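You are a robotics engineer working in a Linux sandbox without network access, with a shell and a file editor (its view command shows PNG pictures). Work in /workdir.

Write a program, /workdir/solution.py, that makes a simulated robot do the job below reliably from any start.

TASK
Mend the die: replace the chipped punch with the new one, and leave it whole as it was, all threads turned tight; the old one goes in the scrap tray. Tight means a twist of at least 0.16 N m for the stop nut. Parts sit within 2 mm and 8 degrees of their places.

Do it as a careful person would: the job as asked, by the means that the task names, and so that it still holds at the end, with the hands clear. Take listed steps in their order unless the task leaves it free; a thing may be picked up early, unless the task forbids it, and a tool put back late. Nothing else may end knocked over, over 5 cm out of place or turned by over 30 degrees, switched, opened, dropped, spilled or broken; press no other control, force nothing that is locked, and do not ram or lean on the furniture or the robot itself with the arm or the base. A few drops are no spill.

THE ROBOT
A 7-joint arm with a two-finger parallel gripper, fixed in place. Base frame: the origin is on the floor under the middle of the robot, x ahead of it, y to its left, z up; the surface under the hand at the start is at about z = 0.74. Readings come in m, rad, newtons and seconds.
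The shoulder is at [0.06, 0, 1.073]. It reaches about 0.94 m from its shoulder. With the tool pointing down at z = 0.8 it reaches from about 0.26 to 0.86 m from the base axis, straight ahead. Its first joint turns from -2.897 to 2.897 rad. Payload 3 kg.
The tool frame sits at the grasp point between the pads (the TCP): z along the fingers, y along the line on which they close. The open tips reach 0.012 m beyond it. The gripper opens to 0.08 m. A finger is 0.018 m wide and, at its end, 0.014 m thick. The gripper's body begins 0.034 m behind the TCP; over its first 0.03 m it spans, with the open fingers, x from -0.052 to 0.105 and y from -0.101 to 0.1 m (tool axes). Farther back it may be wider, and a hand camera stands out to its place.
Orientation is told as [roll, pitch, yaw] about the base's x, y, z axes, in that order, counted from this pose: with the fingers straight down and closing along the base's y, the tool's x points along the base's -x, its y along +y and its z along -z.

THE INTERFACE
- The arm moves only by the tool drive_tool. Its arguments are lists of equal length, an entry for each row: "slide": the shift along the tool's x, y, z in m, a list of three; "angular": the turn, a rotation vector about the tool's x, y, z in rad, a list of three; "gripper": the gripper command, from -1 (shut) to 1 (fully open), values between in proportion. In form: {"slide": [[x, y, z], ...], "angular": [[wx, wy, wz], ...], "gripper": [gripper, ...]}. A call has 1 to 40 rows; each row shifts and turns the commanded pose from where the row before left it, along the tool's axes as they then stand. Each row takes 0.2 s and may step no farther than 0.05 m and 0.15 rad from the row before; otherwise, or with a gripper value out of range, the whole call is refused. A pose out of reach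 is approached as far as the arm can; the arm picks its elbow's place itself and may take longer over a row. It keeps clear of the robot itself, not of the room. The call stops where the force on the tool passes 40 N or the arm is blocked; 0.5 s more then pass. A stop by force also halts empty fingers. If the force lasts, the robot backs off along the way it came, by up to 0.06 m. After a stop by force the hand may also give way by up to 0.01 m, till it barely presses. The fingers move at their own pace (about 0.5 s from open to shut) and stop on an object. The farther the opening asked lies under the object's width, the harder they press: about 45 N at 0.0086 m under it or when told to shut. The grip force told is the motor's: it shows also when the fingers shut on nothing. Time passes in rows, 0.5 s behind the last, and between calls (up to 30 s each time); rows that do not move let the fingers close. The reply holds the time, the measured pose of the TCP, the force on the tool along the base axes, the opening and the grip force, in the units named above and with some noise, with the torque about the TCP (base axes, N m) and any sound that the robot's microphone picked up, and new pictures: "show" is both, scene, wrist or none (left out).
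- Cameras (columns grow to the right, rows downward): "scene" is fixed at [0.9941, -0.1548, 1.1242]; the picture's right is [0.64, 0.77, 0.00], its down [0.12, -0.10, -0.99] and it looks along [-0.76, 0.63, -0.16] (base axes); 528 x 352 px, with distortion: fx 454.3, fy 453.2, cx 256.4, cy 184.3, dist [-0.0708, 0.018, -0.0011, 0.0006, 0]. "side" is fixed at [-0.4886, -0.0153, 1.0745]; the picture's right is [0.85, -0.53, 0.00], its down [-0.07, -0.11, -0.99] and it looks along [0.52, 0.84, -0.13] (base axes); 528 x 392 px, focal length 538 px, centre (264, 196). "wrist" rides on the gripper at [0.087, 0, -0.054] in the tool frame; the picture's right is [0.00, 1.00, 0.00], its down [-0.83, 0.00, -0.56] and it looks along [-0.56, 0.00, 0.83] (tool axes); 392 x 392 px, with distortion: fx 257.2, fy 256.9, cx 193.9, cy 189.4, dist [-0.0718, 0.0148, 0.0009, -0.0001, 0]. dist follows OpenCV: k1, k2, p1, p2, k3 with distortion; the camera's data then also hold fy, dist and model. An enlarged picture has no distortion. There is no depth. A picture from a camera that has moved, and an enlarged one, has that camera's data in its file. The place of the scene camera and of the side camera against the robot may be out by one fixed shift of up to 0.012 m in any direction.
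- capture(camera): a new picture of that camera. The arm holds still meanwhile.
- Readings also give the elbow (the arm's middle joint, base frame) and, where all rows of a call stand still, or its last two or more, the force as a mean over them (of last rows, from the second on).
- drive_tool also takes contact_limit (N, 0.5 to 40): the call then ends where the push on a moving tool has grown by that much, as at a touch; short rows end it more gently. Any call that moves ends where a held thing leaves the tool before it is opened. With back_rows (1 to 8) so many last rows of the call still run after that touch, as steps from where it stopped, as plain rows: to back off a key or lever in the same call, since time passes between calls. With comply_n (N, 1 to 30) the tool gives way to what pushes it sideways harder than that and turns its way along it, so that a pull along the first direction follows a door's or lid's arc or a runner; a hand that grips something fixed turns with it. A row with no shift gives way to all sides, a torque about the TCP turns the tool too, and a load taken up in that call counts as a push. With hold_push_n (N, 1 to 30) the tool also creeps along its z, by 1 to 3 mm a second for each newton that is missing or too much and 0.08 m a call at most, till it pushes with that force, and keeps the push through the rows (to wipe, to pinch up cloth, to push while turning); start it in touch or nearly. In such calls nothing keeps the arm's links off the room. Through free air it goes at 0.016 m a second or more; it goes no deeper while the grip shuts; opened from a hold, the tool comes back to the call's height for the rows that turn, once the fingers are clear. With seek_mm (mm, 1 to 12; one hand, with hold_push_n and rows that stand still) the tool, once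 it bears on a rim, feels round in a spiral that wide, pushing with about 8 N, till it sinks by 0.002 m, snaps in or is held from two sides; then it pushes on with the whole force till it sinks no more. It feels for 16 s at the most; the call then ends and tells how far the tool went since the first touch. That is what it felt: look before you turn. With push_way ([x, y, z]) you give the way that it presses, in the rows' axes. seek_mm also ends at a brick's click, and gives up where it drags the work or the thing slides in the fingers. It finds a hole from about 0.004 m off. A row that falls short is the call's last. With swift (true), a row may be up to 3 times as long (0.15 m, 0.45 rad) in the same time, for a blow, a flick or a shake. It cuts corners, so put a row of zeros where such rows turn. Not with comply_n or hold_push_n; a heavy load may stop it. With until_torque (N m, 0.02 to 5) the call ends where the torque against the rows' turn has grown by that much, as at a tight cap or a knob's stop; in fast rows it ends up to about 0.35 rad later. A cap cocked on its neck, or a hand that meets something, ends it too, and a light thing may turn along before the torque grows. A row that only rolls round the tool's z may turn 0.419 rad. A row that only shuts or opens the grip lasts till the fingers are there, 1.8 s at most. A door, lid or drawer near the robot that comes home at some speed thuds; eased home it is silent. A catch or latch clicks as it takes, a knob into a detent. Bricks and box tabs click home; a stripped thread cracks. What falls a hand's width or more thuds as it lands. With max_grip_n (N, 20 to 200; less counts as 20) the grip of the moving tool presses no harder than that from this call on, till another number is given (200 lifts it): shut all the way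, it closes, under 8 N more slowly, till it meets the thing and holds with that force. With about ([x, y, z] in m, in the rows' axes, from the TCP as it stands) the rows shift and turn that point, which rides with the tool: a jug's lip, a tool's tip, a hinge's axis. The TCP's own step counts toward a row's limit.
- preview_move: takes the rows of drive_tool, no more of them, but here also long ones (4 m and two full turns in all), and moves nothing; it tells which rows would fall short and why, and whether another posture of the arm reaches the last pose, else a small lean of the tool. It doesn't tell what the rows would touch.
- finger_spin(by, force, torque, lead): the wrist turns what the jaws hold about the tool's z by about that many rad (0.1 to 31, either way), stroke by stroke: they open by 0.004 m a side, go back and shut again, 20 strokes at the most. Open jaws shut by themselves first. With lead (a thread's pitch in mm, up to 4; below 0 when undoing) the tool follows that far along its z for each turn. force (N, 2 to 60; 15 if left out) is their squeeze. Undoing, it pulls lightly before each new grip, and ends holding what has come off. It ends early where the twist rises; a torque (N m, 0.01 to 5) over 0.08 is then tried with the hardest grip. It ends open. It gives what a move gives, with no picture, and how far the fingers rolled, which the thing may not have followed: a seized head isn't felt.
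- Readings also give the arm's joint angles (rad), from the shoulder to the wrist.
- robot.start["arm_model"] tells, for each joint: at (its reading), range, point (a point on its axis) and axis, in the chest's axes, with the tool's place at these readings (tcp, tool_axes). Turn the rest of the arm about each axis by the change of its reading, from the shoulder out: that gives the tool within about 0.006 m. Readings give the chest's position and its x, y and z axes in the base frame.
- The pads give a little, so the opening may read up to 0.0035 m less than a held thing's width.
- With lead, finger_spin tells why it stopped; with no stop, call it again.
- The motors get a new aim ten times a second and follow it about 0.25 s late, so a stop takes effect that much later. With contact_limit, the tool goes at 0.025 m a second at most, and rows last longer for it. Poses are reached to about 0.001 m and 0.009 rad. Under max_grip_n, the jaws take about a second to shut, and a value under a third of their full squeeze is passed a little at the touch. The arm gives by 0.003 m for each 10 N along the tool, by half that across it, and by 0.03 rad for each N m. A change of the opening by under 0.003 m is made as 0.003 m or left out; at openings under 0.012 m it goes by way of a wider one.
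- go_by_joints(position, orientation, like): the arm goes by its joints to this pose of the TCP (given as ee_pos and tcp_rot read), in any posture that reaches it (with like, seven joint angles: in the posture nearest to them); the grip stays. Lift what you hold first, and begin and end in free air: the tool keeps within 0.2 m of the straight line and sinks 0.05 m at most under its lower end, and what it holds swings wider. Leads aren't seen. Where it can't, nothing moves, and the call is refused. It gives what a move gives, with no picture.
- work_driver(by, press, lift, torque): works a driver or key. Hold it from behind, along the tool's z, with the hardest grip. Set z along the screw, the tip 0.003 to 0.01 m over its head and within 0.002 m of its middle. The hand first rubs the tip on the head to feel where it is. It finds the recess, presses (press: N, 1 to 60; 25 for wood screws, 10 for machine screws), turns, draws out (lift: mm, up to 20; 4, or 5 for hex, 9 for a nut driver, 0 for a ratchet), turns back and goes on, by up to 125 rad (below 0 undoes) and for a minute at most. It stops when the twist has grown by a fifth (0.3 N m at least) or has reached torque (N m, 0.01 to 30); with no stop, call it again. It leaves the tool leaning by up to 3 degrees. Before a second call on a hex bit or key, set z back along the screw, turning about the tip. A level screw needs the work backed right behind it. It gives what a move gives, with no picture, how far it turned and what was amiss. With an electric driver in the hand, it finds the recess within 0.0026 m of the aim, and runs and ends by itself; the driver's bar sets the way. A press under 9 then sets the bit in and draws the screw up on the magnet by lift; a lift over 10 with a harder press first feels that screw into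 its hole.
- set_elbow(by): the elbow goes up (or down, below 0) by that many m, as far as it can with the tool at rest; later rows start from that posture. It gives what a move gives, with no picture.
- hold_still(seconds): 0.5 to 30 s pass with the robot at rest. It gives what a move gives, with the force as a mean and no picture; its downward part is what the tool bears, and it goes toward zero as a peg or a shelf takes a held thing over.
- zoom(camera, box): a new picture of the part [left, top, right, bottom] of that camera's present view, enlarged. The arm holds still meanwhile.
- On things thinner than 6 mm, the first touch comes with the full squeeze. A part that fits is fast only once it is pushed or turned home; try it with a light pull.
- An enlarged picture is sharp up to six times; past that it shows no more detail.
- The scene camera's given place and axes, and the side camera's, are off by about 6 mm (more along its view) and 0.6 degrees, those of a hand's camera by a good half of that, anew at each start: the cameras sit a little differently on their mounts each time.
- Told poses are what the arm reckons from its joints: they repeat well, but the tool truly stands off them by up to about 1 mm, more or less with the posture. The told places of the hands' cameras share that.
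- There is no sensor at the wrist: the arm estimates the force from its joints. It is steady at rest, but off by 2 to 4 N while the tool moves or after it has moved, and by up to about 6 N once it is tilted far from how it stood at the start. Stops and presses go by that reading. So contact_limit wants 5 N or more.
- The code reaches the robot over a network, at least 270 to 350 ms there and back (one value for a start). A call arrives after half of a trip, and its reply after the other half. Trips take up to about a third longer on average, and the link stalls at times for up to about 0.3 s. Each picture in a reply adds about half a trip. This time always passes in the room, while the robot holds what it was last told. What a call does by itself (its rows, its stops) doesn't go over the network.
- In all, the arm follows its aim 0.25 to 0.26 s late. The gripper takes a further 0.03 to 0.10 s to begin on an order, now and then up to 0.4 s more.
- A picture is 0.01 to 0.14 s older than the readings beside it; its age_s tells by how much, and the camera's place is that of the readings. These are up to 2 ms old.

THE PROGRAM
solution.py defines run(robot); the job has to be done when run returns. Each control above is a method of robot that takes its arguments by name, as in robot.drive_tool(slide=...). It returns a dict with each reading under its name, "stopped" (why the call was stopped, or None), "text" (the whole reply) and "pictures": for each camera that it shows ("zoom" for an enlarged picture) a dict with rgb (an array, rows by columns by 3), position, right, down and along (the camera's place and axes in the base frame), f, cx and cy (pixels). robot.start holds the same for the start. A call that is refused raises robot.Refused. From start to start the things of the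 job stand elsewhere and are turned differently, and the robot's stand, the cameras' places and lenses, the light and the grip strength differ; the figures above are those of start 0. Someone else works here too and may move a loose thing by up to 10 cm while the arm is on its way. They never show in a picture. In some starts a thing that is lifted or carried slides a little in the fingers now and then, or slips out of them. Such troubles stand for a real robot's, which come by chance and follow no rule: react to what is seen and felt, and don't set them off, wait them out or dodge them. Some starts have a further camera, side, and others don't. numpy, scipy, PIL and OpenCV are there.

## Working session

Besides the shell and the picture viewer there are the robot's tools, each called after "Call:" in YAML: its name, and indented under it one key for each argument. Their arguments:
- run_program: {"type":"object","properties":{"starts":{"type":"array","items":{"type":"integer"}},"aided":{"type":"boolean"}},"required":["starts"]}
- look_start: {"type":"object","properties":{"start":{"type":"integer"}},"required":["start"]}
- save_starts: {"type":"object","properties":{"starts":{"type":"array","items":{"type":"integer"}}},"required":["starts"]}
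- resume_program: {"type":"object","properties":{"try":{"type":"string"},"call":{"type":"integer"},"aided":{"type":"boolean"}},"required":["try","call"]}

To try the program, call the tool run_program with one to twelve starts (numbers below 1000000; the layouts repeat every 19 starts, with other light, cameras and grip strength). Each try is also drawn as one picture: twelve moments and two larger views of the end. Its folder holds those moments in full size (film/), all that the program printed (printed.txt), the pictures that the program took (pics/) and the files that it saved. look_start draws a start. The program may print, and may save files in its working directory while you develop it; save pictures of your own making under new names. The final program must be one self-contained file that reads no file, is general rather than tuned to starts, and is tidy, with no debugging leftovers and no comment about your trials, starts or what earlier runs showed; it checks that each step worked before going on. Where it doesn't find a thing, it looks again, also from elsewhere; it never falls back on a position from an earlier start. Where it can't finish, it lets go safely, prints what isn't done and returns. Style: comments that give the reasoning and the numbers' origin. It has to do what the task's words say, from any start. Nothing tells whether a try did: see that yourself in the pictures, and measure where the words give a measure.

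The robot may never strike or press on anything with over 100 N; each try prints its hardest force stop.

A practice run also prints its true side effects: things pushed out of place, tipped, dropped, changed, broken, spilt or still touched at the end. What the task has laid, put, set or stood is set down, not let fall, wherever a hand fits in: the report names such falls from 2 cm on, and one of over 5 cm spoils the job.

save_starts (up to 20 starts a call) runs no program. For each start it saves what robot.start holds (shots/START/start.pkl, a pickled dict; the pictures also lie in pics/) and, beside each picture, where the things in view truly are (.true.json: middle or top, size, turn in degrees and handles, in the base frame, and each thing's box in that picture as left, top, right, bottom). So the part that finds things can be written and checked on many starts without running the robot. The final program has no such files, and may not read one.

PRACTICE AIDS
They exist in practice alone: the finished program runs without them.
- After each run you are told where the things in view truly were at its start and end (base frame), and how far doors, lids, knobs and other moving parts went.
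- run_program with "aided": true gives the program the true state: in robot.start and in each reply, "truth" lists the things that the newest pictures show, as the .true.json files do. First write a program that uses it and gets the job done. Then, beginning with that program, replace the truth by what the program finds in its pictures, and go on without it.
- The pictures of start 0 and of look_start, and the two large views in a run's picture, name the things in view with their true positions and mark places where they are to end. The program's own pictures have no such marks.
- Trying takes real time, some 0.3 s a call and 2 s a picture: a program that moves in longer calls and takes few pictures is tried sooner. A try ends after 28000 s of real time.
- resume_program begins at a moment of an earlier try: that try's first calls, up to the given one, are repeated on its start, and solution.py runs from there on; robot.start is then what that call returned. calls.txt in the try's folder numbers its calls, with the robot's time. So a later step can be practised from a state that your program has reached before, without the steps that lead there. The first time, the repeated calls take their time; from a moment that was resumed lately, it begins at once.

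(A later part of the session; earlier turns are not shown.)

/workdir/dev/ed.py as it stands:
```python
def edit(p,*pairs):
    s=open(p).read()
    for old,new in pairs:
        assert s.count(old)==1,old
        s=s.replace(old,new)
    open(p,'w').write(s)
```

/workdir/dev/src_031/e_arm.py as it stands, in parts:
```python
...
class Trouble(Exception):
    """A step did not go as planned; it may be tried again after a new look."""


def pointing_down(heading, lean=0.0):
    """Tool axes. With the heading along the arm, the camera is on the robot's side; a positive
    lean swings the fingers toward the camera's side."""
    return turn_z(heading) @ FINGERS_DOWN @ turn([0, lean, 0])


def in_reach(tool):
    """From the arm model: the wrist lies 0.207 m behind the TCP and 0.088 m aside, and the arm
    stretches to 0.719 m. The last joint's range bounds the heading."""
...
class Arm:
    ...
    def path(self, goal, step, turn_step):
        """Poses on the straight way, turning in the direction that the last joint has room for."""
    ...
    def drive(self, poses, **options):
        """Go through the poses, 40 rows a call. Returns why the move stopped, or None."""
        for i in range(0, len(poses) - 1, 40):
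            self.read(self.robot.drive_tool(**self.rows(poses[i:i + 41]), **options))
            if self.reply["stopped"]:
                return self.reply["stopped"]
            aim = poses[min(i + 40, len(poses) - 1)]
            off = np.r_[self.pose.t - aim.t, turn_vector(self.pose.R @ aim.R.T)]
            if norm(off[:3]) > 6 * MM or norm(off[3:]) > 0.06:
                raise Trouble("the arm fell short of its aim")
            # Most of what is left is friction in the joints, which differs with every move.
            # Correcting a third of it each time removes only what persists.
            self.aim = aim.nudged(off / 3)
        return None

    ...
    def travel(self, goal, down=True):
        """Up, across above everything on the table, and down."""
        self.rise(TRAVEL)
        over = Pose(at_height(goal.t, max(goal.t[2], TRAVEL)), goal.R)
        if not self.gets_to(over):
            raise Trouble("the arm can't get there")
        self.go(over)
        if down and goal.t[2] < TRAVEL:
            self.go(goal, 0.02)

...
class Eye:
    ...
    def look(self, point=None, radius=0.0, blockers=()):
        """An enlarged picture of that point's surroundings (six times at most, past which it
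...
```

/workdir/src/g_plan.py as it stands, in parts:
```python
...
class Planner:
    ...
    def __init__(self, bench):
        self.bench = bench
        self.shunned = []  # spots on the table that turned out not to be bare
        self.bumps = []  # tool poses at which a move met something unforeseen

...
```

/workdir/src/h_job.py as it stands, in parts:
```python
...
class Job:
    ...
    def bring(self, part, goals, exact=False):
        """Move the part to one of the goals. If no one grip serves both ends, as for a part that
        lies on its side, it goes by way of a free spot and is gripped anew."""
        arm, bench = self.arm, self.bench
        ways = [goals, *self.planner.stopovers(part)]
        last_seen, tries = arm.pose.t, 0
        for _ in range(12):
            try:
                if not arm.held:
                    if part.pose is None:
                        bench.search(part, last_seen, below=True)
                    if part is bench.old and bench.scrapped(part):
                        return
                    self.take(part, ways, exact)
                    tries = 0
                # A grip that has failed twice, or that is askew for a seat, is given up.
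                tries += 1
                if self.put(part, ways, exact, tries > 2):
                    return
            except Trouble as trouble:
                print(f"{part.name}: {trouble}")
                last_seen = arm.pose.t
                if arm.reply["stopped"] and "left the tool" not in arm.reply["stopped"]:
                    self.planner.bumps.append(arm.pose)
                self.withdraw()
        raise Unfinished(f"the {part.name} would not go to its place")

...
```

```bash
cd /workdir && cat src/f_bench.py
```

```text
# ---------------------------------------------------------------- the bench: what is where

HOVER = 0.045 * UP  # from here the camera sees a part whole, just ahead of the fingertips
PLAY = 12 * MM  # the fingers open this much wider than a part: clear of it, and of the posts
LANDED = 12 * MM  # the parts' middles are 6 to 18 mm above what they rest on
DIE_FOUND = 0.65  # agreement for the whole die: a wrong heading still matches many of its edges


class Unfinished(Exception):
    """The job can't be carried on."""


class Part:
    """A loose part. The pads take it across `width`, at the height `grip` on its axis, with that
    point `depth` beyond the TCP. `home` is its place on the die (x, z); all of these are in mm.
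    Bare steel has no colour that would tell it from the table."""

    def __init__(self, name, shape, colour, home, width, grip, depth):
        self.name, self.shape, self.colour = name, shape, colour
        self.home = Pose([home[0] * MM, 0, home[1] * MM])
        self.width, self.grip, self.depth = width * MM, grip * MM, depth * MM
        self.round, self.disc = shape is not PLATE, shape in (NUT, PAD)
        self.turns = [Pose(R=turn_z(a)) for a in circle(24 if self.round else 1)]  # that leave it alike
        # On its side a punch rests on its head and its tip: 5 mm of difference over 22 mm.
        self.lying = np.arctan2(22, 5) if shape is PUNCH else np.pi / 2
        self.middle = (shape.points.min(0) + shape.points.max(0)) / 2
        self.radius = float(np.linalg.norm(shape.points - self.middle, axis=1).max())
        self.pose = None  # None while it is held or lost

    def hold(self, lean, deeper=0.0, spin=0.0, aside=0.0):
        """The part's pose in the tool frame, for a hand that leans so far from its axis."""
        R = pointing_down(spin, lean).T
        return Pose([aside, 0, self.depth + deeper] - R @ [0, 0, self.grip], R)

    def holds(self, upright):
        """The proper holds, with their costs. A hand that leans far reaches a flat part only with
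        a corner of its pads, 5 mm aside of their middle."""
        leans = [0] if upright else sorted(wrap(circle(90)), key=abs)
        spins = [0] if self.round else circle(4)
        for aside, lean, spin, deeper in product((0, 5 * MM, -5 * MM), leans, spins, (0, 3 * MM, 6 * MM)):
            cost = abs(lean) + 0.3 * bool(lean) + (deeper / (5 * MM)) ** 2 + 2 * bool(aside)
            yield cost, self.hold(lean, deeper, spin, aside)

    def makeshift_holds(self):
        """A punch that lies with no room at its sides is taken by its ends, or failing that
        cornerwise, with the fingertips 2 mm above the table."""
        for lean in np.arange(-9, 10) * 0.07 if self.shape is PUNCH else ():
            R = pointing_down(0, lean)
            tool = Pose(UP * (2 + np.abs(R[2]) @ [9, 0, 12]) * MM, R)  # a fingertip's corner, as told
            for spin in circle(36):
                lying = resting(PUNCH, np.zeros(3), 0, self.lying, spin)
                yield 3 * abs(np.cos(spin)) + abs(lean), tool.inverse() * lying

    def span(self, hold):
        """The room that it takes between the pads, held so."""
        return np.ptp(hold(PUNCH.points)[:, 1]) if self.shape is PUNCH else self.width

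    def apart(self, a, b):
        """Distance and angle between two poses of the part."""
        off = a.inverse() * b
        askew = 0 if self.round else abs(off.heading)
        return np.array([norm(off(self.middle) - self.middle), max(off.tilt, askew)])

    def near(self, pose, gap, angle):
        return self.pose is not None and all(self.apart(pose, self.pose) < (gap, angle))


class Bench:
    """Finds the things on the table and keeps track of them."""

    def __init__(self, robot, arm, eye):
        self.robot, self.arm, self.eye = robot, arm, eye
        self.die = self.card = self.tray = self.stand = None
        # Each depth leaves the fingertips, 12 mm beyond the TCP, 1.5 to 3 mm above what is below.
        self.nuts = [Part("left nut", NUT, BRASS, (-POST, 101), 28, 8, 5.5),
                     Part("right nut", NUT, BRASS, (POST, 101), 28, 8, 5.5)]
        self.plate = Part("shank plate", PLATE, BLACK, (0, 90), 20, 24, 1)
        self.pad = Part("backing pad", PAD, ORANGE, (0, 78), 34, 6, 8)
        self.old = Part("chipped punch", PUNCH, RUST, (0, 46), 26, 29, 8)
        self.new = Part("new punch", PUNCH, None, (0, 46), 26, 29, 8)
        self.parts = [*self.nuts, self.plate, self.pad, self.old, self.new]

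    def seat(self, part):
        return self.die * part.home

    def scrapped(self, part):
        """Is the part's middle within the tray's inner walls?"""
        return all(np.abs(self.tray.inverse()(part.pose(part.middle))) < (0.052, 0.042, 0.03))

    def in_workplace(self, point):
        """Could a thing of the job be there? The tray stands beside the die and parts are parked
        before it, and either may be moved by 0.1 m. Farther out the table's edges and the robot's
        stand mimic parts, and the hand might meet a wall."""
        return all(np.abs(self.die.inverse()(point)[:2]) < (0.52, 0.38)) and norm((point - SHOULDER)[:2]) > 0.25

    def things(self, but=None):
        """Shape and pose of all that is known to be on the table."""
        pairs = [(FRAME, self.die), self.card or (None, None), (TRAY, self.tray), (STAND, self.stand)]
        pairs += [(part.shape, part.pose) for part in self.parts if part is not but]
        return [pair for pair in pairs if pair[1] is not None]

    def load(self):
        """Shape and pose of what is in the fingers, as a list like that of the things."""
        arm = self.arm
        return [(arm.held.shape, arm.pose * arm.hold)] if arm.held else []

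    def gap(self, shape, pose, but=None):
        """The least distance from the shape to anything on the table."""
        gaps = [1.0]
        for other, where in self.things(but):
            relative = where.inverse() * pose
            gaps.append(other.distance(relative(shape.points[::3])).min())
            if len(other.points) and gaps[-1] < 0.05:
                gaps.append(shape.distance(relative.inverse()(other.points[::2])).min())
        return min(gaps)

    def view_from(self, point, distance, stances):
        """Bring the camera to look at the point, from the first of the stances (the side, as a
        heading from the arm's own, and the slant) that the arm can manage. False if there is none."""
        for side, slant in stances:
            tool = self.eye.stance(point, distance, azimuth(point) + side, slant)
            if in_reach(tool) and self.gap(hand(80), tool) > 0.015 and self.arm.gets_to(tool):
                self.arm.rise(TRAVEL)
                if not self.arm.held:
                    self.arm.opening = 0.08  # wide open, the fingers hide the least
                self.arm.travel(tool)
                return True
        return False

    # ---- the die

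    def find_die(self):
        for guess in self.die_guesses():
            self.view_from(guess([0, 0, 0.06]), 0.36, [(0, 0.6), (0, 0.9)])
            for _, rough in spot_die(self.eye.look())[:3]:
                view = self.eye.look(rough([0, 0, 0.06]), 0.14)
                guesses = [rough * Pose(R=turn_z(a)) for a in np.arange(-0.3, 0.31, 0.06)]
                pose, score = fit([view], WHOLE, guesses, (0.02, 0.02, 0), (0.01, 0.01, 0.01, 0.02, 0.02, 0.06))
                upright = Pose(at_height(pose.t, TABLE), turn_z(pose.heading))
                if score > DIE_FOUND and self.measure_die(upright):
                    return
        raise Unfinished("the die was not found")

    def die_guesses(self):
        """Where the cameras show it at the start, and then the table's sectors one by one."""
        guesses = [guess for picture in self.robot.start["pictures"].values() for guess in spot_die(View(picture))]
        tried = []
        for _, pose in sorted(guesses, key=lambda guess: -guess[0]):
            if len(tried) < 4 and all(norm(pose.t - place) > 0.1 for place in tried):
                tried.append(pose.t)
                yield pose
        for bearing in (0, 0.55, 1.1, 1.65, -0.55, -1.1, -1.65):
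            yield Pose(at_height(SHOULDER + 0.7 * turn_z(bearing)[:, 0], TABLE))

    def measure_die(self, rough):
        """Close views from all round give the die to a few tenths of a millimetre, and the
        camera's error on its mount with it. The flat view is the one that fixes heights."""
        cameras, seen = [], []
        for stance in ((-1.2, 0.6), (0, 1.0), (0, 0.6), (1.6, 0.6), (3.1, 0.6)):
            if self.view_from(rough([0, 0, 0.1]), 0.17, [stance]):
                view = self.eye.look(rough([0, 0, 0.08]), 0.1)
                pose, score = fit([view], WHOLE, [rough], (0.014, 0.014, 0.01), [0.01] * 3 + [0.03] * 3)
                if score > DIE_FOUND:
                    cameras.append(view.camera)
                    seen.append(pose)
        if len(seen) < 3:
            return False
        error, self.die = calibrate(cameras, seen)
        self.eye.mount *= error
        for part in self.parts[:-1]:
            part.pose = self.seat(part)
        return True

    def sight_die(self):
        """The arm's reckoning errs by a millimetre, differently in each posture. Returns the shift
        from the die's known pose to where it appears from the present one."""
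        view = self.eye.look(self.die([0, 0, 0.08]), 0.085, self.things()[1:] + self.load())
        pose, score = fit([view], FRAME, [self.die], (3 * MM, 3 * MM, 0), (2 * MM, 2 * MM, MM, 0.003, 0.003, 0.01))
        if score < FOUND:
            raise Trouble("the die is not seen")
        return pose * self.die.inverse()

    # ---- the loose things

    def survey(self):
        """A whole picture, and the pixels in it that the hand hides. Updates tray and stand."""
        view = self.eye.look(blockers=self.load())
        hidden = view.covered(view.blockers, 5)
        self.card = self.card or spot_card(view, self.die, hidden | view.covered(self.things(), 3))
        behind = hidden | view.covered([self.card] if self.card else [])
        self.tray = spot_block(view, TRAY, ORANGE, self.die.t[2], behind) or self.tray
        self.stand = spot_block(view, STAND, WOOD, self.die.t[2], behind) or self.stand
        return view, hidden

    def surveys(self, centre):
        """Views of the table from the centre outward; what they miss may show from aside. Leaning
        the hand outward (side 3.1) lets the camera look straight down at full reach."""
        shifts = sorted(product((0, 0.25, -0.25, 0.5, -0.5), (0, -0.2)), key=norm)
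        looks = [(shift, [(side, 0) for side in (3.1, 2.4, 1.6, 0)]) for shift in shifts]
        looks[4:4] = [((0, 0), [(side, 0.5)]) for side in (0, 3.1, 1.6, -1.5)]
        for shift, stances in looks:
            point = at_height(centre + self.die.R[:, :2] @ shift, self.die.t[2])
            if self.in_workplace(point) and self.view_from(point, 0.38, stances):
                yield self.survey()

    def find_tray(self, centre):
        self.tray = None
        for _ in self.surveys(centre):
            if self.tray:
                return
        raise Unfinished("the scrap tray was not found")

    def landing(self, start, end):
        """Where on the way from start to end a part's middle could be: just above the first
        thing that the way meets."""
        way = np.linspace(start, end, 200)
        hit = np.any([shape.distance(pose.inverse()(way)) == 0 for shape, pose in self.things()], axis=0)
        level = way[hit.argmax() if hit.any() else -1, 2] + LANDED
        return way[np.abs(way[:, 2] - level).argmin()]

    def sightings(self, view, hidden, colour, radius):
        """Places where the view shows something unknown of about that radius: patches of the
        colour or, with none, crisp edges that no known thing explains."""
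        level, things = self.die.t[2], self.things()
        size = 0.55 * radius * view.scale(view.on_plane(view.size / 2, level)[0])
        if colour is None:
            # Tray and stand may be unknown yet, or only partly in the picture.
            vivid = cv2.dilate(np.uint8(view.coloured(VIVID)), np.ones((7, 7), np.uint8)) > 0
            pixels = peaks(outlined(view, hidden | vivid | view.covered(things, 3), size), size, 0.1)
        else:
            if colour is not BLACK:  # it would stand out even on top of the die
                things = [(shape, pose) for shape, pose in things if shape not in (FRAME, PLATE, PUNCH)]
            pixels = peaks(blurred(view.coloured(colour) & ~(hidden | view.covered(things, 3)), size), size, 0.12)
        return [self.landing(view.camera.t, view.on_plane(pixel, level)[0]) for pixel in pixels]

    def search(self, part, centre, below=False):
        """Find a part whose place is not known. One that was just lost is likely right below."""
        part.pose = None
        if below and self.examine(part, self.landing(centre, at_height(centre, self.die.t[2]))):
            return
        for view, hidden in self.surveys(centre):
            points = filter(self.in_workplace, self.sightings(view, hidden, part.colour, part.radius))
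            if any(self.examine(part, point) for point in islice(points, 4)):
                return
        # Tray and stand mask what is in them, so they are gone over piece by piece.
        pieces = [pose(floor) for pose, floors in ((self.tray, TRAY_FLOOR), (self.stand, HOLES))
                  if pose for floor in floors]
        if not any(self.examine(part, piece + LANDED * UP) for piece in pieces):
            raise Unfinished(f"the {part.name} was not found")

    def examine(self, part, point):
        """Is the part about at that point? A close, slanting view tells that and how it lies. A
        tipped or ill-fitting pose may be mimicked by clutter, so two views have to agree on it."""
        around, seen = point + grid(0.02, 0.02, 0, step=0.02), []

        def blocked(stance):
            camera = (self.eye.stance(point, 0.22, azimuth(point) + stance[0], stance[1]) * self.eye.told).t
            return sum(shape.hides(pose.inverse()(around), pose.inverse()(camera)).sum()
                       for shape, pose in self.things())

        sides = (0, 1.6, 3.1, -1.5, 0.8, 2.4, -0.8)
        stances = [(side, slant) for slant in (0.4, -0.35, 0.75, 0.15) for side in sides]
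        reached = (stance for stance in sorted(stances, key=blocked) if self.view_from(point, 0.22, [stance]))
        for _ in islice(reached, 4):
            pose, score = self.any_pose(part, point)
            if score > LIKELY:
                confirmed = any(all(part.apart(pose, other) < (4 * MM, 0.2)) for other in seen)
                if confirmed or (score > SURE and pose.tilt < 0.1):
                    part.pose = levelled(pose, 0.1)
                    if not part.near(self.seat(part), 0.03, 0.3):
                        next(self.surveys(pose.t), None)  # to know what stands around it
                    return True
                seen.append(pose)
                point = at_height(pose(part.middle), point[2])
            elif not seen:
                break
        return False

    def any_pose(self, part, point):
        """The best fit of the part near that point: standing, upside down or on its side; failing
        those, leaning on something. The plate is taken to have kept its way round."""
        view = self.eye.look(point, part.radius + 0.028, self.things())
        headings = self.die.heading + (circle(24) if part.round else wrap(circle(24), np.pi)[:12])
        level, fits = point[2] - LANDED, [(0, None, 0)]
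        rise = 2 * MM if level < self.die.t[2] + 2 * MM else 8 * MM  # the table's level is known
        for tilts in ((0,), (np.pi,), (part.lying,), (0.4, 0.9, 2.2, 2.7)) if part.round else ((0,),):
            if len(tilts) > 1 and max(score for _, _, score in fits) > SURE:
                break
            guesses = [resting(part.shape, point, level, tilt, heading) for tilt in tilts
                       for heading in (headings[:1] if part.round and tilt in (0, np.pi) else headings)]
            if tilts == (0,) and norm(point - self.seat(part).t) < 0.05:
                guesses.append(self.seat(part))
            pose, score = fit([view], part.shape, guesses, (0.022, 0.022, 0), (0.005, 0.005, rise, 0.1, 0.1, 0.1))
            if self.at_rest(part, pose):
                # A disc upside down shows an upright one's edges and one ring more, so it wins a
                # near tie. Such a nut also passes for an upright one that is sunk by its boss.
                sunk = max(0, -self.height(part, pose)) / MM
                fits.append((score + 0.08 * (part.disc and pose.tilt > 3) - 0.04 * sunk, pose, score))
        return max(fits, key=lambda entry: entry[0])[1:]

    def height(self, part, pose):
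        """Of the part's lowest point, above the table."""
        return pose(part.shape.points)[:, 2].min() - self.die.t[2]

    def at_rest(self, part, pose):
        """Could the part stay so? It has to be steady on the table, or to touch something else."""
        middle = pose([part.middle])
        if np.all(np.abs(self.die.inverse()(middle)) < (0.04, 0.025, 0.058)):
            return False  # that is the brass ring under the punch, which looks like a nut
        if self.stand and pose.tilt > 0.1 and STAND.distance(self.stand.inverse()(middle))[0] < 4 * MM:
            return False  # that is an empty hole in the stand, which looks like the tip of a punch
        height = self.height(part, pose)
        steady = height < 5 * MM and min(abs(pose.tilt - tilt) for tilt in (0, part.lying, np.pi)) < 0.1
        return height > -5 * MM and (steady or self.gap(part.shape, pose, but=part) < 3 * MM)

    def see(self, part, reach):
        """Measure the part's pose anew. It is lost unless within reach of where it was thought."""
        view = self.eye.look(part.pose(part.middle), 1.1 * part.radius + reach, self.things(but=part))
        slack = (0.005, 0.005, 0.002, 0.05, 0.05, 0.1)
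        pose, score = fit([view], part.shape, [part.pose], (reach, reach, 0), slack)
        part.pose = levelled(pose, 0.035) if score > (FOUND if part.colour else LIKELY) else None
        if part.pose is None:
            raise Trouble("it is not where it should be")
```

```bash
cd /workdir && cat > /tmp/e1.py <<'EOF'
import sys; sys.path.insert(0,'dev')
from ed import edit
edit('src/e_arm.py',
('''    """A step did not go as planned; it may be tried again after a new look."""

''','''    """A step did not go as planned; it may be tried again after a new look."""


class OutOfReach(Trouble):
    """A joint's range keeps the tool from this pose."""

    def __init__(self, pose):
        super().__init__("the arm can't get there")
        self.pose = pose

'''),
('''raise Trouble("the arm fell short of its aim")''','''raise OutOfReach(aim)'''),
('''            raise Trouble("the arm can't get there")
''','''            raise OutOfReach(over)
'''))
edit('src/g_plan.py',
('''# tool poses at which a move met something unforeseen''','''# tool poses at which a move met something unforeseen, or a joint's end'''))
edit('src/h_job.py',
('''                if arm.reply["stopped"] and "left the tool" not in arm.reply["stopped"]:
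''','''                if isinstance(trouble, OutOfReach):
                    self.planner.bumps.append(trouble.pose)
                elif arm.reply["stopped"] and "left the tool" not in arm.reply["stopped"]:
'''))
EOF
python /tmp/e1.py && awk 'length>120' src/*.py; grep -n "\.opening" src/*.py; cat dev/t29.py; ./mk.sh
```

```text
src/e_arm.py:41:        self.opening = robot.start["grip_width"]
src/e_arm.py:65:                "gripper": [float(np.clip(self.opening / 0.04 - 1, -1, 1))] * len(steps)}
src/e_arm.py:120:        self.opening = opening
src/f_bench.py:127:                    self.arm.opening = 0.08  # wide open, the fingers hide the least
src/h_job.py:87:        arm.opening = part.span(tool.inverse() * expected) + PLAY
src/h_job.py:204:        arm.opening = nut.width + PLAY
exec(open('dev/ov.py').read())
L=pickle.load(open('dev/layouts.pkl','rb'))
def chain(b,pl,part,goal,exact):
    ways=[goal,*pl.stopovers(part)]; out=[]
    for n in range(6):
        seated=part.near(b.seat(part),12*MM,0.1)
        g=pl.pick(part,ways,len(ways) if seated else int(exact))
        if not g: return False,out+['NOGRIP']
        hold=g.inverse()*part.pose; i=f'skew{np.degrees(np.arcsin(abs(hold.R[1,2]))):.0f}'; p0=part.pose; part.pose=None
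        askew=exact and (Pose(R=FINGERS_DOWN)*hold).tilt>0.12
        for k,w2 in list(enumerate(ways))[int(askew):]:
            p=pl.place(part,w2(),hold)
            if p: break
        else: return False,out+['NOPLACE']
        out.append(f'{i}/{k} lean {np.degrees(np.pi-g.tilt):.0f}>{np.degrees(np.pi-p[0].tilt):.0f} tilt {np.degrees(p0.tilt):.0f}>{np.degrees(p[1].tilt):.0f}')
        part.pose=p[1]
        if k and 0<part.pose.tilt<0.8: part.pose=resting(part.shape,part.pose(part.middle),b.die.t[2])
        elif k and 1.2<part.pose.tilt<1.9: 
            ax=part.pose.R[:,2]; part.pose=resting(part.shape,part.pose(part.middle),b.die.t[2],part.lying,np.arctan2(ax[1],ax[0]))
        if k==0: return True,out
    return False,out+['LOOP']
def scene(seed):
    rng=np.random.default_rng(seed); k=int(rng.integers(19)); b=bench_of(L[k]); lying=seed%3==0
    while True:
        xy=[rng.uniform(-0.16,0.25),rng.uniform(-0.12,0.135)]; hd=rng.uniform(-np.pi,np.pi)
        b.new.pose=resting(PUNCH,b.die([*xy,0]),b.die.t[2],b.new.lying*lying,hd)
        if b.gap(PUNCH,b.new.pose,but=b.new)>1*MM and norm((b.new.pose.t-SHOULDER)[:2])<0.845 and not b.scrapped(b.new): break
    return b,f'{seed} L{k} {"lying" if lying else "stand"} {np.round(np.array(xy)/MM)} hd {np.degrees(wrap(hd-b.die.heading)):.0f} r {norm((b.new.pose.t-SHOULDER)[:2]):.3f} gap {b.gap(PUNCH,b.new.pose,but=b.new)/MM:.0f}'
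def one(seed):
    b,s=scene(seed); pl=Planner(b); t=time.time(); keep=''
    todo=[(p,partial(pl.free_spots,p),False) for p in (*b.nuts,b.plate,b.pad)]+[(b.old,partial(pl.in_tray,b.old),False)]
    todo+=[(p,partial(lambda p:[(0,b.seat(p))],p),True) for p in (b.new,b.pad,b.plate,*b.nuts)]
    for p,g,ex in todo:
        ok,out=chain(b,pl,p,g,ex)
        if p is b.new: keep=out
        if not ok: return f'FAIL {s} {p.name} {out} {time.time()-t:.0f}s'
    return f'ok {s} {keep} {time.time()-t:.0f}s'
if __name__=='__main__':
    from multiprocessing import Pool
    seeds=eval(sys.argv[1])
    with Pool(2) as p:
        for l in p.imap(one,seeds): print(l,flush=True)
1575 solution.py
```

```bash
cd /workdir && (OMP_NUM_THREADS=1 timeout 560 python dev/t29.py "[s for s in range(1,90) if s%3]" > /tmp/mc_stand.txt 2>&1; grep -c ^ok /tmp/mc_stand.txt; grep -v ^ok /tmp/mc_stand.txt | cut -c1-250)
```

```text
60
```

Call:
run_program:
  starts: [314,316,317,318,319,320,321,322,323,324,325,327]

```text
start 314: the program ran to its end; ended at 1362 s after 382 calls; force stops 0; side effects: none; picture: runs/033_start314/film.png
truly, at the start (base frame, m): die ring middle [0.609, 0.36, 0.769], turned -90.0 degrees; die spring middle [0.609, 0.412, 0.778], turned -90.0 degrees; die spring middle [0.609, 0.308, 0.778], turned -90.0 degrees; punch plate middle [0.609, 0.36, 0.803], turned -90.0 degrees; punch middle [0.707, 0.357, 0.758], turned 60.0 degrees; backing pad middle [0.609, 0.36, 0.824], turned -90.0 degrees; shank plate middle [0.609, 0.36, 0.847], turned -90.0 degrees; stop nut middle [0.609, 0.412, 0.847], turned -90.0 degrees; stop nut middle [0.609, 0.308, 0.847], turned -90.0 degrees; chipped punch middle [0.609, 0.36, 0.804], turned -90.0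 degrees; die scrap top [0.629, 0.025, 0.744], turned -90.0 degrees; scrap tray middle [0.629, 0.025, 0.755], turned -90.0 degrees
truly, at the end (base frame, m): die ring middle [0.609, 0.36, 0.769], turned -90.0 degrees; die spring middle [0.609, 0.412, 0.778], turned -90.0 degrees; die spring middle [0.609, 0.308, 0.778], turned -90.0 degrees; punch plate middle [0.609, 0.36, 0.803], turned -90.0 degrees; punch middle [0.609, 0.361, 0.804], turned 30.0 degrees; backing pad middle [0.609, 0.36, 0.824], turned -150.0 degrees; shank plate middle [0.61, 0.36, 0.847], turned -90.0 degrees; stop nut middle [0.609, 0.412, 0.847], turned -93.0 degrees; stop nut middle [0.609, 0.308, 0.847], turned 95.0 degrees; chipped punch middle [0.629, 0.025, 0.762], turned -124.0 degrees; punch stand middle [0.709, 0.17, 0.751], turned -90.0 degrees; die leaflet middle [0.862, 0.262, 0.873], turned -94.0 degrees; scrap tray middle [0.63, 0.025, 0.755], turned -90.0 degrees
The left nut is tight: it holds 0.39 N m.
The right nut is tight: it holds 0.30 N m.
The die is mended.

start 316: the program ran to its end; ended at 1348 s after 400 calls; force stops 0; side effects: none; picture: runs/033_start316/film.png
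truly, at the start (base frame, m): die ring middle [0.65, -0.495, 0.769], turned -135.0 degrees; die spring middle [0.687, -0.458, 0.778], turned -135.0 degrees; die spring middle [0.613, -0.531, 0.778], turned -135.0 degrees; punch plate middle [0.65, -0.495, 0.803], turned -135.0 degrees; punch middle [0.551, -0.507, 0.758], turned 6.0 degrees; backing pad middle [0.65, -0.495, 0.824], turned -135.0 degrees; shank plate middle [0.65, -0.495, 0.847], turned -135.0 degrees; stop nut middle [0.687, -0.458, 0.847], turned -135.0 degrees; stop nut middle [0.613, -0.531, 0.847], turned -135.0 degrees; chipped punch middle [0.65, -0.495, 0.804], turned -135.0 degrees; die scrap top [0.427, -0.746, 0.744], turned -135.0 degrees
truly, at the end (base frame, m): die ring middle [0.65, -0.495, 0.769], turned -135.0 degrees; die spring middle [0.687, -0.458, 0.778], turned -135.0 degrees; die spring middle [0.613, -0.531, 0.778], turned -135.0 degrees; punch plate middle [0.651, -0.494, 0.803], turned -135.0 degrees; punch middle [0.651, -0.495, 0.804], turned -39.0 degrees; backing pad middle [0.651, -0.495, 0.824], turned -131.0 degrees; shank plate middle [0.651, -0.495, 0.847], turned -135.0 degrees; stop nut middle [0.687, -0.458, 0.847], turned -169.0 degrees; stop nut middle [0.613, -0.531, 0.847], turned 38.0 degrees; chipped punch middle [0.421, -0.74, 0.762], turned -124.0 degrees; die scrap top [0.427, -0.746, 0.744], turned -135.0 degrees; punch stand middle [0.587, -0.7, 0.751], turned -135.0 degrees; die leaflet middle [0.858, -0.677, 0.873], turned -134.0 degrees; scrap tray middle [0.427, -0.746, 0.755], turned -135.0 degrees
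left nut: stopped in row 8: the held thing left the tool; the commanded pose is now the measured one
The left nut is tight: it holds 0.31 N m.
The right nut is tight: it holds 0.21 N m.
The die is mended.

start 317: the program ran to its end; ended at 1326 s after 380 calls; force stops 0; side effects: none; picture: runs/033_start317/film.png
truly, at the start (base frame, m): die ring middle [0.659, 0.11, 0.769], turned -90.0 degrees; die spring middle [0.659, 0.162, 0.778], turned -90.0 degrees; die spring middle [0.659, 0.058, 0.778], turned -90.0 degrees; punch plate middle [0.66, 0.11, 0.803], turned -90.0 degrees; punch middle [0.748, 0.253, 0.758], turned -1.0 degrees; backing pad middle [0.66, 0.11, 0.824], turned -90.0 degrees; shank plate middle [0.66, 0.11, 0.847], turned -90.0 degrees; stop nut middle [0.66, 0.162, 0.847], turned -90.0 degrees; stop nut middle [0.66, 0.058, 0.847], turned -90.0 degrees; chipped punch middle [0.66, 0.11, 0.804], turned -90.0 degrees; die scrap top [0.679, -0.225, 0.744], turned -90.0 degrees
truly, at the end (base frame, m): die ring middle [0.659, 0.11, 0.769], turned -90.0 degrees; die spring middle [0.66, 0.162, 0.778], turned -90.0 degrees; die spring middle [0.66, 0.058, 0.778], turned -90.0 degrees; punch plate middle [0.66, 0.11, 0.803], turned -90.0 degrees; backing pad middle [0.66, 0.111, 0.824], turned -150.0 degrees; shank plate middle [0.66, 0.11, 0.847], turned -90.0 degrees; stop nut middle [0.659, 0.162, 0.847], turned -106.0 degrees; stop nut middle [0.659, 0.058, 0.847], turned 53.0 degrees; chipped punch middle [0.68, -0.225, 0.762], turned -125.0 degrees; die scrap top [0.68, -0.225, 0.744], turned -90.0 degrees; punch stand middle [0.76, -0.08, 0.751], turned -90.0 degrees; die leaflet middle [0.945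, 0.14, 0.873], turned -92.0 degrees; scrap tray middle [0.68, -0.225, 0.755], turned -90.0 degrees
The left nut is tight: it holds 0.37 N m.
The right nut is tight: it holds 0.18 N m.
The die is mended.

start 318: the program ran to its end; ended at 1303 s after 379 calls; force stops 0; side effects: none; picture: runs/033_start318/film.png
truly, at the start (base frame, m): die ring middle [0.759, 0.11, 0.769], turned -90.0 degrees; die spring middle [0.759, 0.162, 0.778], turned -90.0 degrees; die spring middle [0.759, 0.058, 0.778], turned -90.0 degrees; punch plate middle [0.76, 0.11, 0.803], turned -90.0 degrees; punch middle [0.698, 0.193, 0.758], turned -56.0 degrees; backing pad middle [0.76, 0.11, 0.824], turned -90.0 degrees; shank plate middle [0.76, 0.11, 0.847], turned -90.0 degrees; stop nut middle [0.76, 0.162, 0.847], turned -90.0 degrees; stop nut middle [0.76, 0.058, 0.847], turned -90.0 degrees; chipped punch middle [0.76, 0.11, 0.804], turned -90.0 degrees; die scrap top [0.779, -0.225, 0.744], turned -90.0 degrees
truly, at the end (base frame, m): die ring middle [0.759, 0.11, 0.769], turned -90.0 degrees; die spring middle [0.76, 0.162, 0.778], turned -90.0 degrees; die spring middle [0.76, 0.058, 0.778], turned -90.0 degrees; punch plate middle [0.76, 0.11, 0.803], turned -90.0 degrees; punch middle [0.759, 0.11, 0.804], turned -11.0 degrees; backing pad middle [0.759, 0.11, 0.824], turned -90.0 degrees; shank plate middle [0.76, 0.11, 0.847], turned -90.0 degrees; stop nut middle [0.759, 0.162, 0.847], turned 77.0 degrees; stop nut middle [0.76, 0.058, 0.847], turned 81.0 degrees; chipped punch middle [0.778, -0.226, 0.762], turned -62.0 degrees; die scrap top [0.78, -0.225, 0.744], turned -90.0 degrees; die leaflet middle [0.949, 0.219, 0.873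], turned -83.0 degrees; punch stand middle [0.86, -0.08, 0.751], turned -90.0 degrees; scrap tray middle [0.78, -0.225, 0.755], turned -90.0 degrees
The left nut is tight: it holds 0.33 N m.
The right nut is tight: it holds 0.26 N m.
The die is mended.

start 319: the program ran to its end; ended at 1811 s after 437 calls; force stops 0; side effects: none; picture: runs/033_start319/film.png
truly, at the start (base frame, m): die ring middle [0.389, 0.686, 0.769], turned -45.0 degrees; die spring middle [0.352, 0.722, 0.778], turned -45.0 degrees; die spring middle [0.425, 0.649, 0.778], turned -45.0 degrees; punch plate middle [0.389, 0.686, 0.803], turned -45.0 degrees; punch middle [0.5, 0.516, 0.758], turned -155.0 degrees; backing pad middle [0.389, 0.686, 0.824], turned -45.0 degrees; shank plate middle [0.389, 0.686, 0.847], turned -45.0 degrees; stop nut middle [0.352, 0.722, 0.847], turned -45.0 degrees; stop nut middle [0.425, 0.649, 0.847], turned -45.0 degrees; chipped punch middle [0.389, 0.686, 0.804], turned -45.0 degrees; die scrap top [0.64, 0.463, 0.744], turned -45.0 degrees
truly, at the end (base frame, m): die ring middle [0.389, 0.686, 0.769], turned -45.0 degrees; die spring middle [0.352, 0.722, 0.778], turned -45.0 degrees; die spring middle [0.425, 0.649, 0.778], turned -45.0 degrees; punch plate middle [0.389, 0.686, 0.803], turned -45.0 degrees; punch middle [0.554, 0.469, 0.758], turned -107.0 degrees; backing pad middle [0.212, 0.708, 0.746], turned -15.0 degrees; shank plate middle [0.41, 0.509, 0.757], turned -45.0 degrees; stop nut middle [0.31, 0.608, 0.747], turned -122.0 degrees; stop nut middle [0.261, 0.657, 0.747], turned -50.0 degrees; chipped punch middle [0.64, 0.462, 0.762], turned -21.0 degrees; die scrap top [0.64, 0.463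, 0.744], turned -45.0 degrees; scrap tray middle [0.64, 0.463, 0.755], turned -45.0 degrees; punch stand middle [0.594, 0.622, 0.751], turned -45.0 degrees
new punch: stopped in row 4: the held thing left the tool; the commanded pose is now the measured one
new punch: there is no room to grip it
new punch: there is no room to grip it
new punch: there is no room to grip it
new punch: there is no room to grip it
new punch: there is no room to grip it
new punch: there is no room to grip it
new punch: there is no room to grip it
new punch: there is no room to grip it
new punch: there is no room to grip it
new punch: there is no room to grip it
new punch: there is no room to grip it
Stopped: the new punch would not go to its place. Not done: fit the new punch; fit the backing pad; fit the shank plate; screw the left nut tight; screw the right nut tight; check the tray; check the die.

start 320: the program ran to its end; ended at 1302 s after 400 calls; force stops 0; side effects: none; picture: runs/033_start320/film.png
truly, at the start (base frame, m): die ring middle [0.759, 0.31, 0.769], turned -90.0 degrees; die spring middle [0.759, 0.362, 0.778], turned -90.0 degrees; die spring middle [0.759, 0.258, 0.778], turned -90.0 degrees; punch plate middle [0.76, 0.31, 0.803], turned -90.0 degrees; punch middle [0.856, 0.149, 0.758], turned 103.0 degrees; backing pad middle [0.76, 0.31, 0.824], turned -90.0 degrees; shank plate middle [0.76, 0.31, 0.847], turned -90.0 degrees; stop nut middle [0.76, 0.362, 0.847], turned -90.0 degrees; stop nut middle [0.76, 0.258, 0.847], turned -90.0 degrees; chipped punch middle [0.76, 0.31, 0.804], turned -90.0 degrees; die scrap top [0.779, -0.025, 0.744], turned -90.0 degrees
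truly, at the end (base frame, m): die ring middle [0.759, 0.31, 0.769], turned -90.0 degrees; die spring middle [0.76, 0.362, 0.778], turned -90.0 degrees; die spring middle [0.76, 0.258, 0.778], turned -90.0 degrees; punch plate middle [0.76, 0.31, 0.803], turned -90.0 degrees; punch middle [0.76, 0.31, 0.804], turned 134.0 degrees; backing pad middle [0.76, 0.31, 0.824], turned -150.0 degrees; shank plate middle [0.76, 0.31, 0.847], turned -90.0 degrees; stop nut middle [0.759, 0.362, 0.847], turned -93.0 degrees; stop nut middle [0.759, 0.258, 0.847], turned -93.0 degrees; chipped punch middle [0.779, -0.026, 0.762], turned -122.0 degrees; die scrap top [0.78, -0.025, 0.744], turned -90.0 degrees; punch stand middle [0.83, 0.176, 0.751], turned -110.0 degrees; die leaflet middle [1.043, 0.308, 0.873], turned -88.0 degrees; scrap tray middle [0.78, -0.025, 0.755], turned -90.0 degrees
The left nut is tight: it holds 0.29 N m.
The right nut is tight: it holds 0.30 N m.
The die is mended.

start 321: the program ran to its end; ended at 1534 s after 428 calls; force stops 0; side effects: none; picture: runs/033_start321/film.png
truly, at the start (base frame, m): die ring middle [0.759, 0.31, 0.769], turned -90.0 degrees; die spring middle [0.759, 0.362, 0.778], turned -90.0 degrees; die spring middle [0.759, 0.258, 0.778], turned -90.0 degrees; punch plate middle [0.76, 0.31, 0.803], turned -90.0 degrees; punch middle [0.841, 0.271, 0.758], turned 65.0 degrees; backing pad middle [0.76, 0.31, 0.824], turned -90.0 degrees; shank plate middle [0.76, 0.31, 0.847], turned -90.0 degrees; stop nut middle [0.76, 0.362, 0.847], turned -90.0 degrees; stop nut middle [0.76, 0.258, 0.847], turned -90.0 degrees; chipped punch middle [0.76, 0.31, 0.804], turned -90.0 degrees; die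 scrap top [0.779, -0.025, 0.744], turned -90.0 degrees
truly, at the end (base frame, m): die ring middle [0.759, 0.31, 0.769], turned -90.0 degrees; die spring middle [0.76, 0.362, 0.778], turned -90.0 degrees; die spring middle [0.76, 0.258, 0.778], turned -90.0 degrees; punch plate middle [0.76, 0.31, 0.803], turned -90.0 degrees; punch middle [0.76, 0.31, 0.804], turned -160.0 degrees; shank plate middle [0.76, 0.31, 0.847], turned -90.0 degrees; stop nut middle [0.759, 0.362, 0.847], turned 58.0 degrees; stop nut middle [0.76, 0.258, 0.847], turned 76.0 degrees; chipped punch middle [0.779, -0.025, 0.762], turned -62.0 degrees; die scrap top [0.78, -0.025, 0.744], turned -90.0 degrees; punch stand middle [0.86, 0.12, 0.751], turned -90.0 degrees; die leaflet middle [1.011, 0.415, 0.873], turned -84.0 degrees; scrap tray middle [0.78, -0.025, 0.755], turned -90.0 degrees
The left nut is tight: it holds 0.25 N m.
The right nut is tight: it holds 0.29 N m.
The die is mended.

start 322: the program ran to its end; ended at 1504 s after 453 calls; force stops 0; side effects: none; picture: runs/033_start322/film.png
truly, at the start (base frame, m): die ring middle [0.659, 0.31, 0.769], turned -90.0 degrees; die spring middle [0.659, 0.362, 0.778], turned -90.0 degrees; die spring middle [0.659, 0.258, 0.778], turned -90.0 degrees; punch plate middle [0.66, 0.31, 0.803], turned -90.0 degrees; punch middle [0.75, 0.336, 0.758], turned 156.0 degrees; backing pad middle [0.66, 0.31, 0.824], turned -90.0 degrees; shank plate middle [0.66, 0.31, 0.847], turned -90.0 degrees; stop nut middle [0.659, 0.362, 0.847], turned -90.0 degrees; stop nut middle [0.659, 0.258, 0.847], turned -90.0 degrees; chipped punch middle [0.66, 0.31, 0.804], turned -90.0 degrees; die scrap top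 [0.679, -0.025, 0.744], turned -90.0 degrees; scrap tray middle [0.679, -0.025, 0.755], turned -90.0 degrees
truly, at the end (base frame, m): die ring middle [0.659, 0.31, 0.769], turned -90.0 degrees; die spring middle [0.66, 0.362, 0.778], turned -90.0 degrees; die spring middle [0.66, 0.258, 0.778], turned -90.0 degrees; punch plate middle [0.66, 0.31, 0.803], turned -90.0 degrees; punch middle [0.66, 0.31, 0.804], turned 62.0 degrees; backing pad middle [0.66, 0.31, 0.824], turned -157.0 degrees; shank plate middle [0.66, 0.31, 0.847], turned -90.0 degrees; stop nut middle [0.659, 0.362, 0.847], turned 84.0 degrees; stop nut middle [0.659, 0.258, 0.847], turned -96.0 degrees; chipped punch middle [0.68, -0.026, 0.762], turned -122.0 degrees; die scrap top [0.68, -0.025, 0.744], turned -90.0 degrees; die leaflet middle [0.909, 0.364, 0.873], turned -89.0 degrees; punch stand middle [0.76, 0.12, 0.751], turned -90.0 degrees; scrap tray middle [0.68, -0.025, 0.755], turned -90.0 degrees
new punch: it is not where it should be
The left nut is tight: it holds 0.32 N m.
The right nut is tight: it holds 0.29 N m.
The die is mended.

start 323: the program ran to its end; ended at 1300 s after 381 calls; force stops 0; side effects: none; picture: runs/033_start323/film.png
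truly, at the start (base frame, m): die ring middle [-0.01, 0.759, 0.769], turned 0.0 degrees; die spring middle [-0.062, 0.759, 0.778], turned 0.0 degrees; die spring middle [0.042, 0.759, 0.778], turned 0.0 degrees; punch plate middle [-0.01, 0.76, 0.803], turned 0.0 degrees; punch middle [0.135, 0.714, 0.758], turned -125.0 degrees; backing pad middle [-0.01, 0.76, 0.824], turned 0.0 degrees; shank plate middle [-0.01, 0.76, 0.847], turned 0.0 degrees; stop nut middle [-0.062, 0.76, 0.847], turned 0.0 degrees; stop nut middle [0.042, 0.76, 0.847], turned 0.0 degrees; chipped punch middle [-0.01, 0.76, 0.804], turned 0.0 degrees; die scrap top [0.325, 0.779, 0.744], turned 0.0 degrees
truly, at the end (base frame, m): die ring middle [-0.01, 0.759, 0.769], turned 0.0 degrees; die spring middle [-0.062, 0.76, 0.778], turned 0.0 degrees; die spring middle [0.042, 0.76, 0.778], turned 0.0 degrees; punch plate middle [-0.01, 0.76, 0.803], turned 0.0 degrees; punch middle [-0.01, 0.76, 0.804], turned -95.0 degrees; backing pad middle [-0.01, 0.76, 0.824], turned -2.0 degrees; shank plate middle [-0.01, 0.76, 0.847], turned 0.0 degrees; stop nut middle [-0.062, 0.759, 0.847], turned 171.0 degrees; stop nut middle [0.042, 0.76, 0.847], turned 172.0 degrees; chipped punch middle [0.327, 0.783, 0.762], turned -49.0 degrees; die scrap top [0.325, 0.78, 0.744], turned 0.0 degrees; punch stand middle [0.18, 0.86, 0.751], turned 0.0 degrees; die leaflet middle [-0.081, 1.024, 0.873], turned 4.0 degrees; scrap tray middle [0.325, 0.78, 0.755], turned 0.0 degrees
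backing pad: stopped in row 4: the held thing left the tool; the commanded pose is now the measured one
The left nut is tight: it holds 0.32 N m.
The right nut is tight: it holds 0.36 N m.
The die is mended.

start 324: the program ran to its end; ended at 1309 s after 379 calls; force stops 0; side effects: none; picture: runs/033_start324/film.png
truly, at the start (base frame, m): die ring middle [0.659, 0.21, 0.769], turned -90.0 degrees; die spring middle [0.659, 0.262, 0.778], turned -90.0 degrees; die spring middle [0.659, 0.158, 0.778], turned -90.0 degrees; punch plate middle [0.659, 0.21, 0.803], turned -90.0 degrees; punch middle [0.752, 0.316, 0.758], turned 132.0 degrees; backing pad middle [0.659, 0.21, 0.824], turned -90.0 degrees; shank plate middle [0.659, 0.21, 0.847], turned -90.0 degrees; stop nut middle [0.659, 0.262, 0.847], turned -90.0 degrees; stop nut middle [0.659, 0.158, 0.847], turned -90.0 degrees; chipped punch middle [0.659, 0.21, 0.804], turned -90.0 degrees; die scrap top [0.68, -0.125, 0.744], turned -90.0 degrees; scrap tray middle [0.68, -0.125, 0.755], turned -90.0 degrees; punch stand middle [0.759, 0.02, 0.751], turned -90.0 degrees
truly, at the end (base frame, m): die ring middle [0.659, 0.21, 0.769], turned -90.0 degrees; die spring middle [0.659, 0.262, 0.778], turned -90.0 degrees; die spring middle [0.659, 0.158, 0.778], turned -90.0 degrees; punch plate middle [0.66, 0.21, 0.803], turned -90.0 degrees; backing pad middle [0.66, 0.21, 0.824], turned -150.0 degrees; shank plate middle [0.66, 0.21, 0.847], turned -90.0 degrees; stop nut middle [0.659, 0.262, 0.847], turned -116.0 degrees; stop nut middle [0.659, 0.158, 0.847], turned 81.0 degrees; chipped punch middle [0.68, -0.125, 0.762], turned -117.0 degrees; die scrap top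 [0.68, -0.125, 0.744], turned -90.0 degrees; die leaflet middle [0.915, 0.192, 0.873], turned -88.0 degrees; punch stand middle [0.759, 0.02, 0.751], turned -90.0 degrees; scrap tray middle [0.68, -0.125, 0.755], turned -90.0 degrees
The left nut is tight: it holds 0.23 N m.
The right nut is tight: it holds 0.27 N m.
The die is mended.

start 325: the program ran to its end; ended at 1267 s after 379 calls; force stops 0; side effects: none; picture: runs/033_start325/film.png
truly, at the start (base frame, m): die ring middle [0.659, 0.41, 0.769], turned -90.0 degrees; die spring middle [0.659, 0.462, 0.778], turned -90.0 degrees; die spring middle [0.659, 0.358, 0.778], turned -90.0 degrees; punch plate middle [0.66, 0.41, 0.803], turned -90.0 degrees; punch middle [0.788, 0.329, 0.758], turned -145.0 degrees; backing pad middle [0.66, 0.41, 0.824], turned -90.0 degrees; shank plate middle [0.66, 0.41, 0.847], turned -90.0 degrees; stop nut middle [0.659, 0.462, 0.847], turned -90.0 degrees; stop nut middle [0.659, 0.358, 0.847], turned -90.0 degrees; chipped punch middle [0.66, 0.41, 0.804], turned -90.0 degrees; die scrap top [0.679, 0.075, 0.744], turned -90.0 degrees
truly, at the end (base frame, m): die ring middle [0.659, 0.41, 0.769], turned -90.0 degrees; die spring middle [0.66, 0.462, 0.778], turned -90.0 degrees; die spring middle [0.66, 0.358, 0.778], turned -90.0 degrees; punch plate middle [0.66, 0.41, 0.803], turned -90.0 degrees; punch middle [0.66, 0.41, 0.804], turned -130.0 degrees; backing pad middle [0.66, 0.41, 0.824], turned -98.0 degrees; shank plate middle [0.66, 0.41, 0.847], turned -90.0 degrees; stop nut middle [0.659, 0.462, 0.847], turned 95.0 degrees; stop nut middle [0.659, 0.358, 0.847], turned 94.0 degrees; chipped punch middle [0.679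, 0.075, 0.762], turned -113.0 degrees; die scrap top [0.68, 0.075, 0.744], turned -90.0 degrees; punch stand middle [0.76, 0.22, 0.751], turned -90.0 degrees; die leaflet middle [0.933, 0.428, 0.873], turned -86.0 degrees; scrap tray middle [0.68, 0.075, 0.755], turned -90.0 degrees
The left nut is tight: it holds 0.26 N m.
The right nut is tight: it holds 0.30 N m.
The die is mended.

start 327: the program ran to its end; ended at 1474 s after 422 calls; force stops 0; side effects: none; picture: runs/033_start327/film.png
truly, at the start (base frame, m): die ring middle [0.609, 0.46, 0.769], turned -90.0 degrees; die spring middle [0.609, 0.512, 0.778], turned -90.0 degrees; die spring middle [0.609, 0.408, 0.778], turned -90.0 degrees; punch plate middle [0.61, 0.46, 0.803], turned -90.0 degrees; punch middle [0.724, 0.26, 0.751], turned -76.0 degrees; backing pad middle [0.61, 0.46, 0.824], turned -90.0 degrees; shank plate middle [0.61, 0.46, 0.847], turned -90.0 degrees; stop nut middle [0.609, 0.512, 0.847], turned -90.0 degrees; stop nut middle [0.609, 0.408, 0.847], turned -90.0 degrees; chipped punch middle [0.61, 0.46, 0.804], turned -90.0 degrees; die scrap top [0.629, 0.125, 0.744], turned -90.0 degrees; scrap tray middle [0.629, 0.125, 0.755], turned -90.0 degrees; punch stand middle [0.66, 0.263, 0.751], turned -75.0 degrees
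truly, at the end (base frame, m): die ring middle [0.609, 0.46, 0.769], turned -90.0 degrees; die spring middle [0.61, 0.512, 0.778], turned -90.0 degrees; die spring middle [0.61, 0.408, 0.778], turned -90.0 degrees; punch plate middle [0.61, 0.46, 0.803], turned -90.0 degrees; punch middle [0.61, 0.46, 0.804], turned -112.0 degrees; backing pad middle [0.609, 0.461, 0.824], turned -150.0 degrees; shank plate middle [0.61, 0.46, 0.847], turned -90.0 degrees; stop nut middle [0.609, 0.512, 0.847], turned 88.0 degrees; stop nut middle [0.609, 0.408, 0.847], turned 87.0 degrees; chipped punch middle [0.629, 0.126, 0.762], turned -122.0 degrees; die scrap top [0.63, 0.125, 0.744], turned -90.0 degrees; punch stand middle [0.66, 0.263, 0.751], turned -75.0 degrees; die leaflet middle [0.886, 0.501, 0.873], turned -94.0 degrees; scrap tray middle [0.63, 0.125, 0.755], turned -90.0 degrees
The left nut is tight: it holds 0.28 N m.
The right nut is tight: it holds 0.27 N m.
The die is mended.
```

```bash
cd /workdir && ls runs/033_start319/pics | tail -30; cat dev/ov.py; cat dev/seq.py; tail -5 runs/033_start319/calls.txt
```

```text
402_zoom.json
402_zoom.png
408_zoom.json
408_zoom.png
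414_zoom.json
414_zoom.png
420_zoom.json
420_zoom.png
425_zoom.json
425_zoom.png
431_zoom.json
431_zoom.png
436_zoom.json
436_zoom.png
441_zoom.json
441_zoom.png
447_zoom.json
447_zoom.png
453_zoom.json
453_zoom.png
458_zoom.json
458_zoom.png
463_zoom.json
463_zoom.png
469_zoom.json
469_zoom.png
475_zoom.json
475_zoom.png
480_zoom.json
480_zoom.png
import pickle,glob,sys,os,time
for f in sorted(glob.glob('src/*.py')): exec(open(f).read())
np.set_printoptions(precision=4,suppress=True,linewidth=160)
def draw(view,items,k=2,crop=None,label=None):
    im=cv2.resize(view.rgb[:,:,::-1],None,fx=k,fy=k,interpolation=cv2.INTER_CUBIC)
    for shape,pose in items:
        _,px,_=view.outline(shape,pose)
        for u,v in px: cv2.circle(im,(int(((u+.5)*k-.5)*16),int(((v+.5)*k-.5)*16)),12,(0,0,255),-1,cv2.LINE_AA,4)
    if label: cv2.putText(im,label,(3,14),0,0.45,(0,255,255),1)
    return im
def sheet(ims,cols,out='pics/a.png'):
    h=max(i.shape[0] for i in ims); w=max(i.shape[1] for i in ims)
    M=np.zeros((h*((len(ims)+cols-1)//cols),w*cols,3),np.uint8)
    for i,im in enumerate(ims): M[(i//cols)*h:(i//cols)*h+im.shape[0],(i%cols)*w:(i%cols)*w+im.shape[1]]=im
    cv2.imwrite(out,M)
def load(run): return pickle.load(open(sorted(glob.glob(f'runs/{run}*'))[-1]+'/log.pkl','rb'))
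def mkview(e):
    p=dict(e['pic']); p['rgb']=cv2.imdecode(p['rgb'],-1)
    bl=[(jaws(round(e['w']/MM)),Pose(e['p'],e['R']))]+[(globals()[n],Pose(t,R)) for n,t,R in e['blockers'] if n]
    return View(p,Pose(*e['mount']),bl,e['grey'])
def rdir(run,st): return f'runs/{run}_start{st}'
def log(run,st): return pickle.load(open(rdir(run,st)+'/log.pkl','rb'))
def state(run,st): return {k:Pose(*v) for k,v in pickle.load(open(rdir(run,st)+'/state.pkl','rb')).items()}
def snaps(run,st): return pickle.load(open(rdir(run,st)+'/snaps.pkl','rb'))
def bench_of(sn):
    class A: held=None
    b=Bench(None,A(),None); P=lambda v: v and Pose(*v)
    b.die,b.tray,b.stand=P(sn['die']),P(sn['tray']),P(sn['stand'])
    if sn['card']: b.card=(Shape().block(np.array(sn['card'][0][0])/MM,np.array(sn['card'][0][1])/MM),P(sn['card'][1]))
    for p,v in zip(b.parts,sn['parts']): p.pose=P(v)
    return b
import sys,glob,cv2,numpy as np
d,a,b=sys.argv[1],int(sys.argv[2]),int(sys.argv[3]); ims=[]
for p in sorted(glob.glob(d+'/pics/*zoom.png'),key=lambda p:int(p.split('/')[-1].split('_')[0])):
    n=int(p.split('/')[-1].split('_')[0])
    if a<=n<=b:
        im=cv2.resize(cv2.imread(p),(260,260),interpolation=cv2.INTER_AREA); cv2.putText(im,str(n),(3,16),0,0.55,(0,255,255),1); ims.append(im)
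while len(ims)%6: ims.append(ims[0]*0)
cv2.imwrite(sys.argv[4],np.vstack([np.hstack(ims[i:i+6]) for i in range(0,len(ims),6)])); print(len(ims))
433 1800.0 s preview_move
434 1801.4 s drive_tool
435 1801.8 s preview_move
436 1810.6 s drive_tool
437 1811.0 s zoom
```

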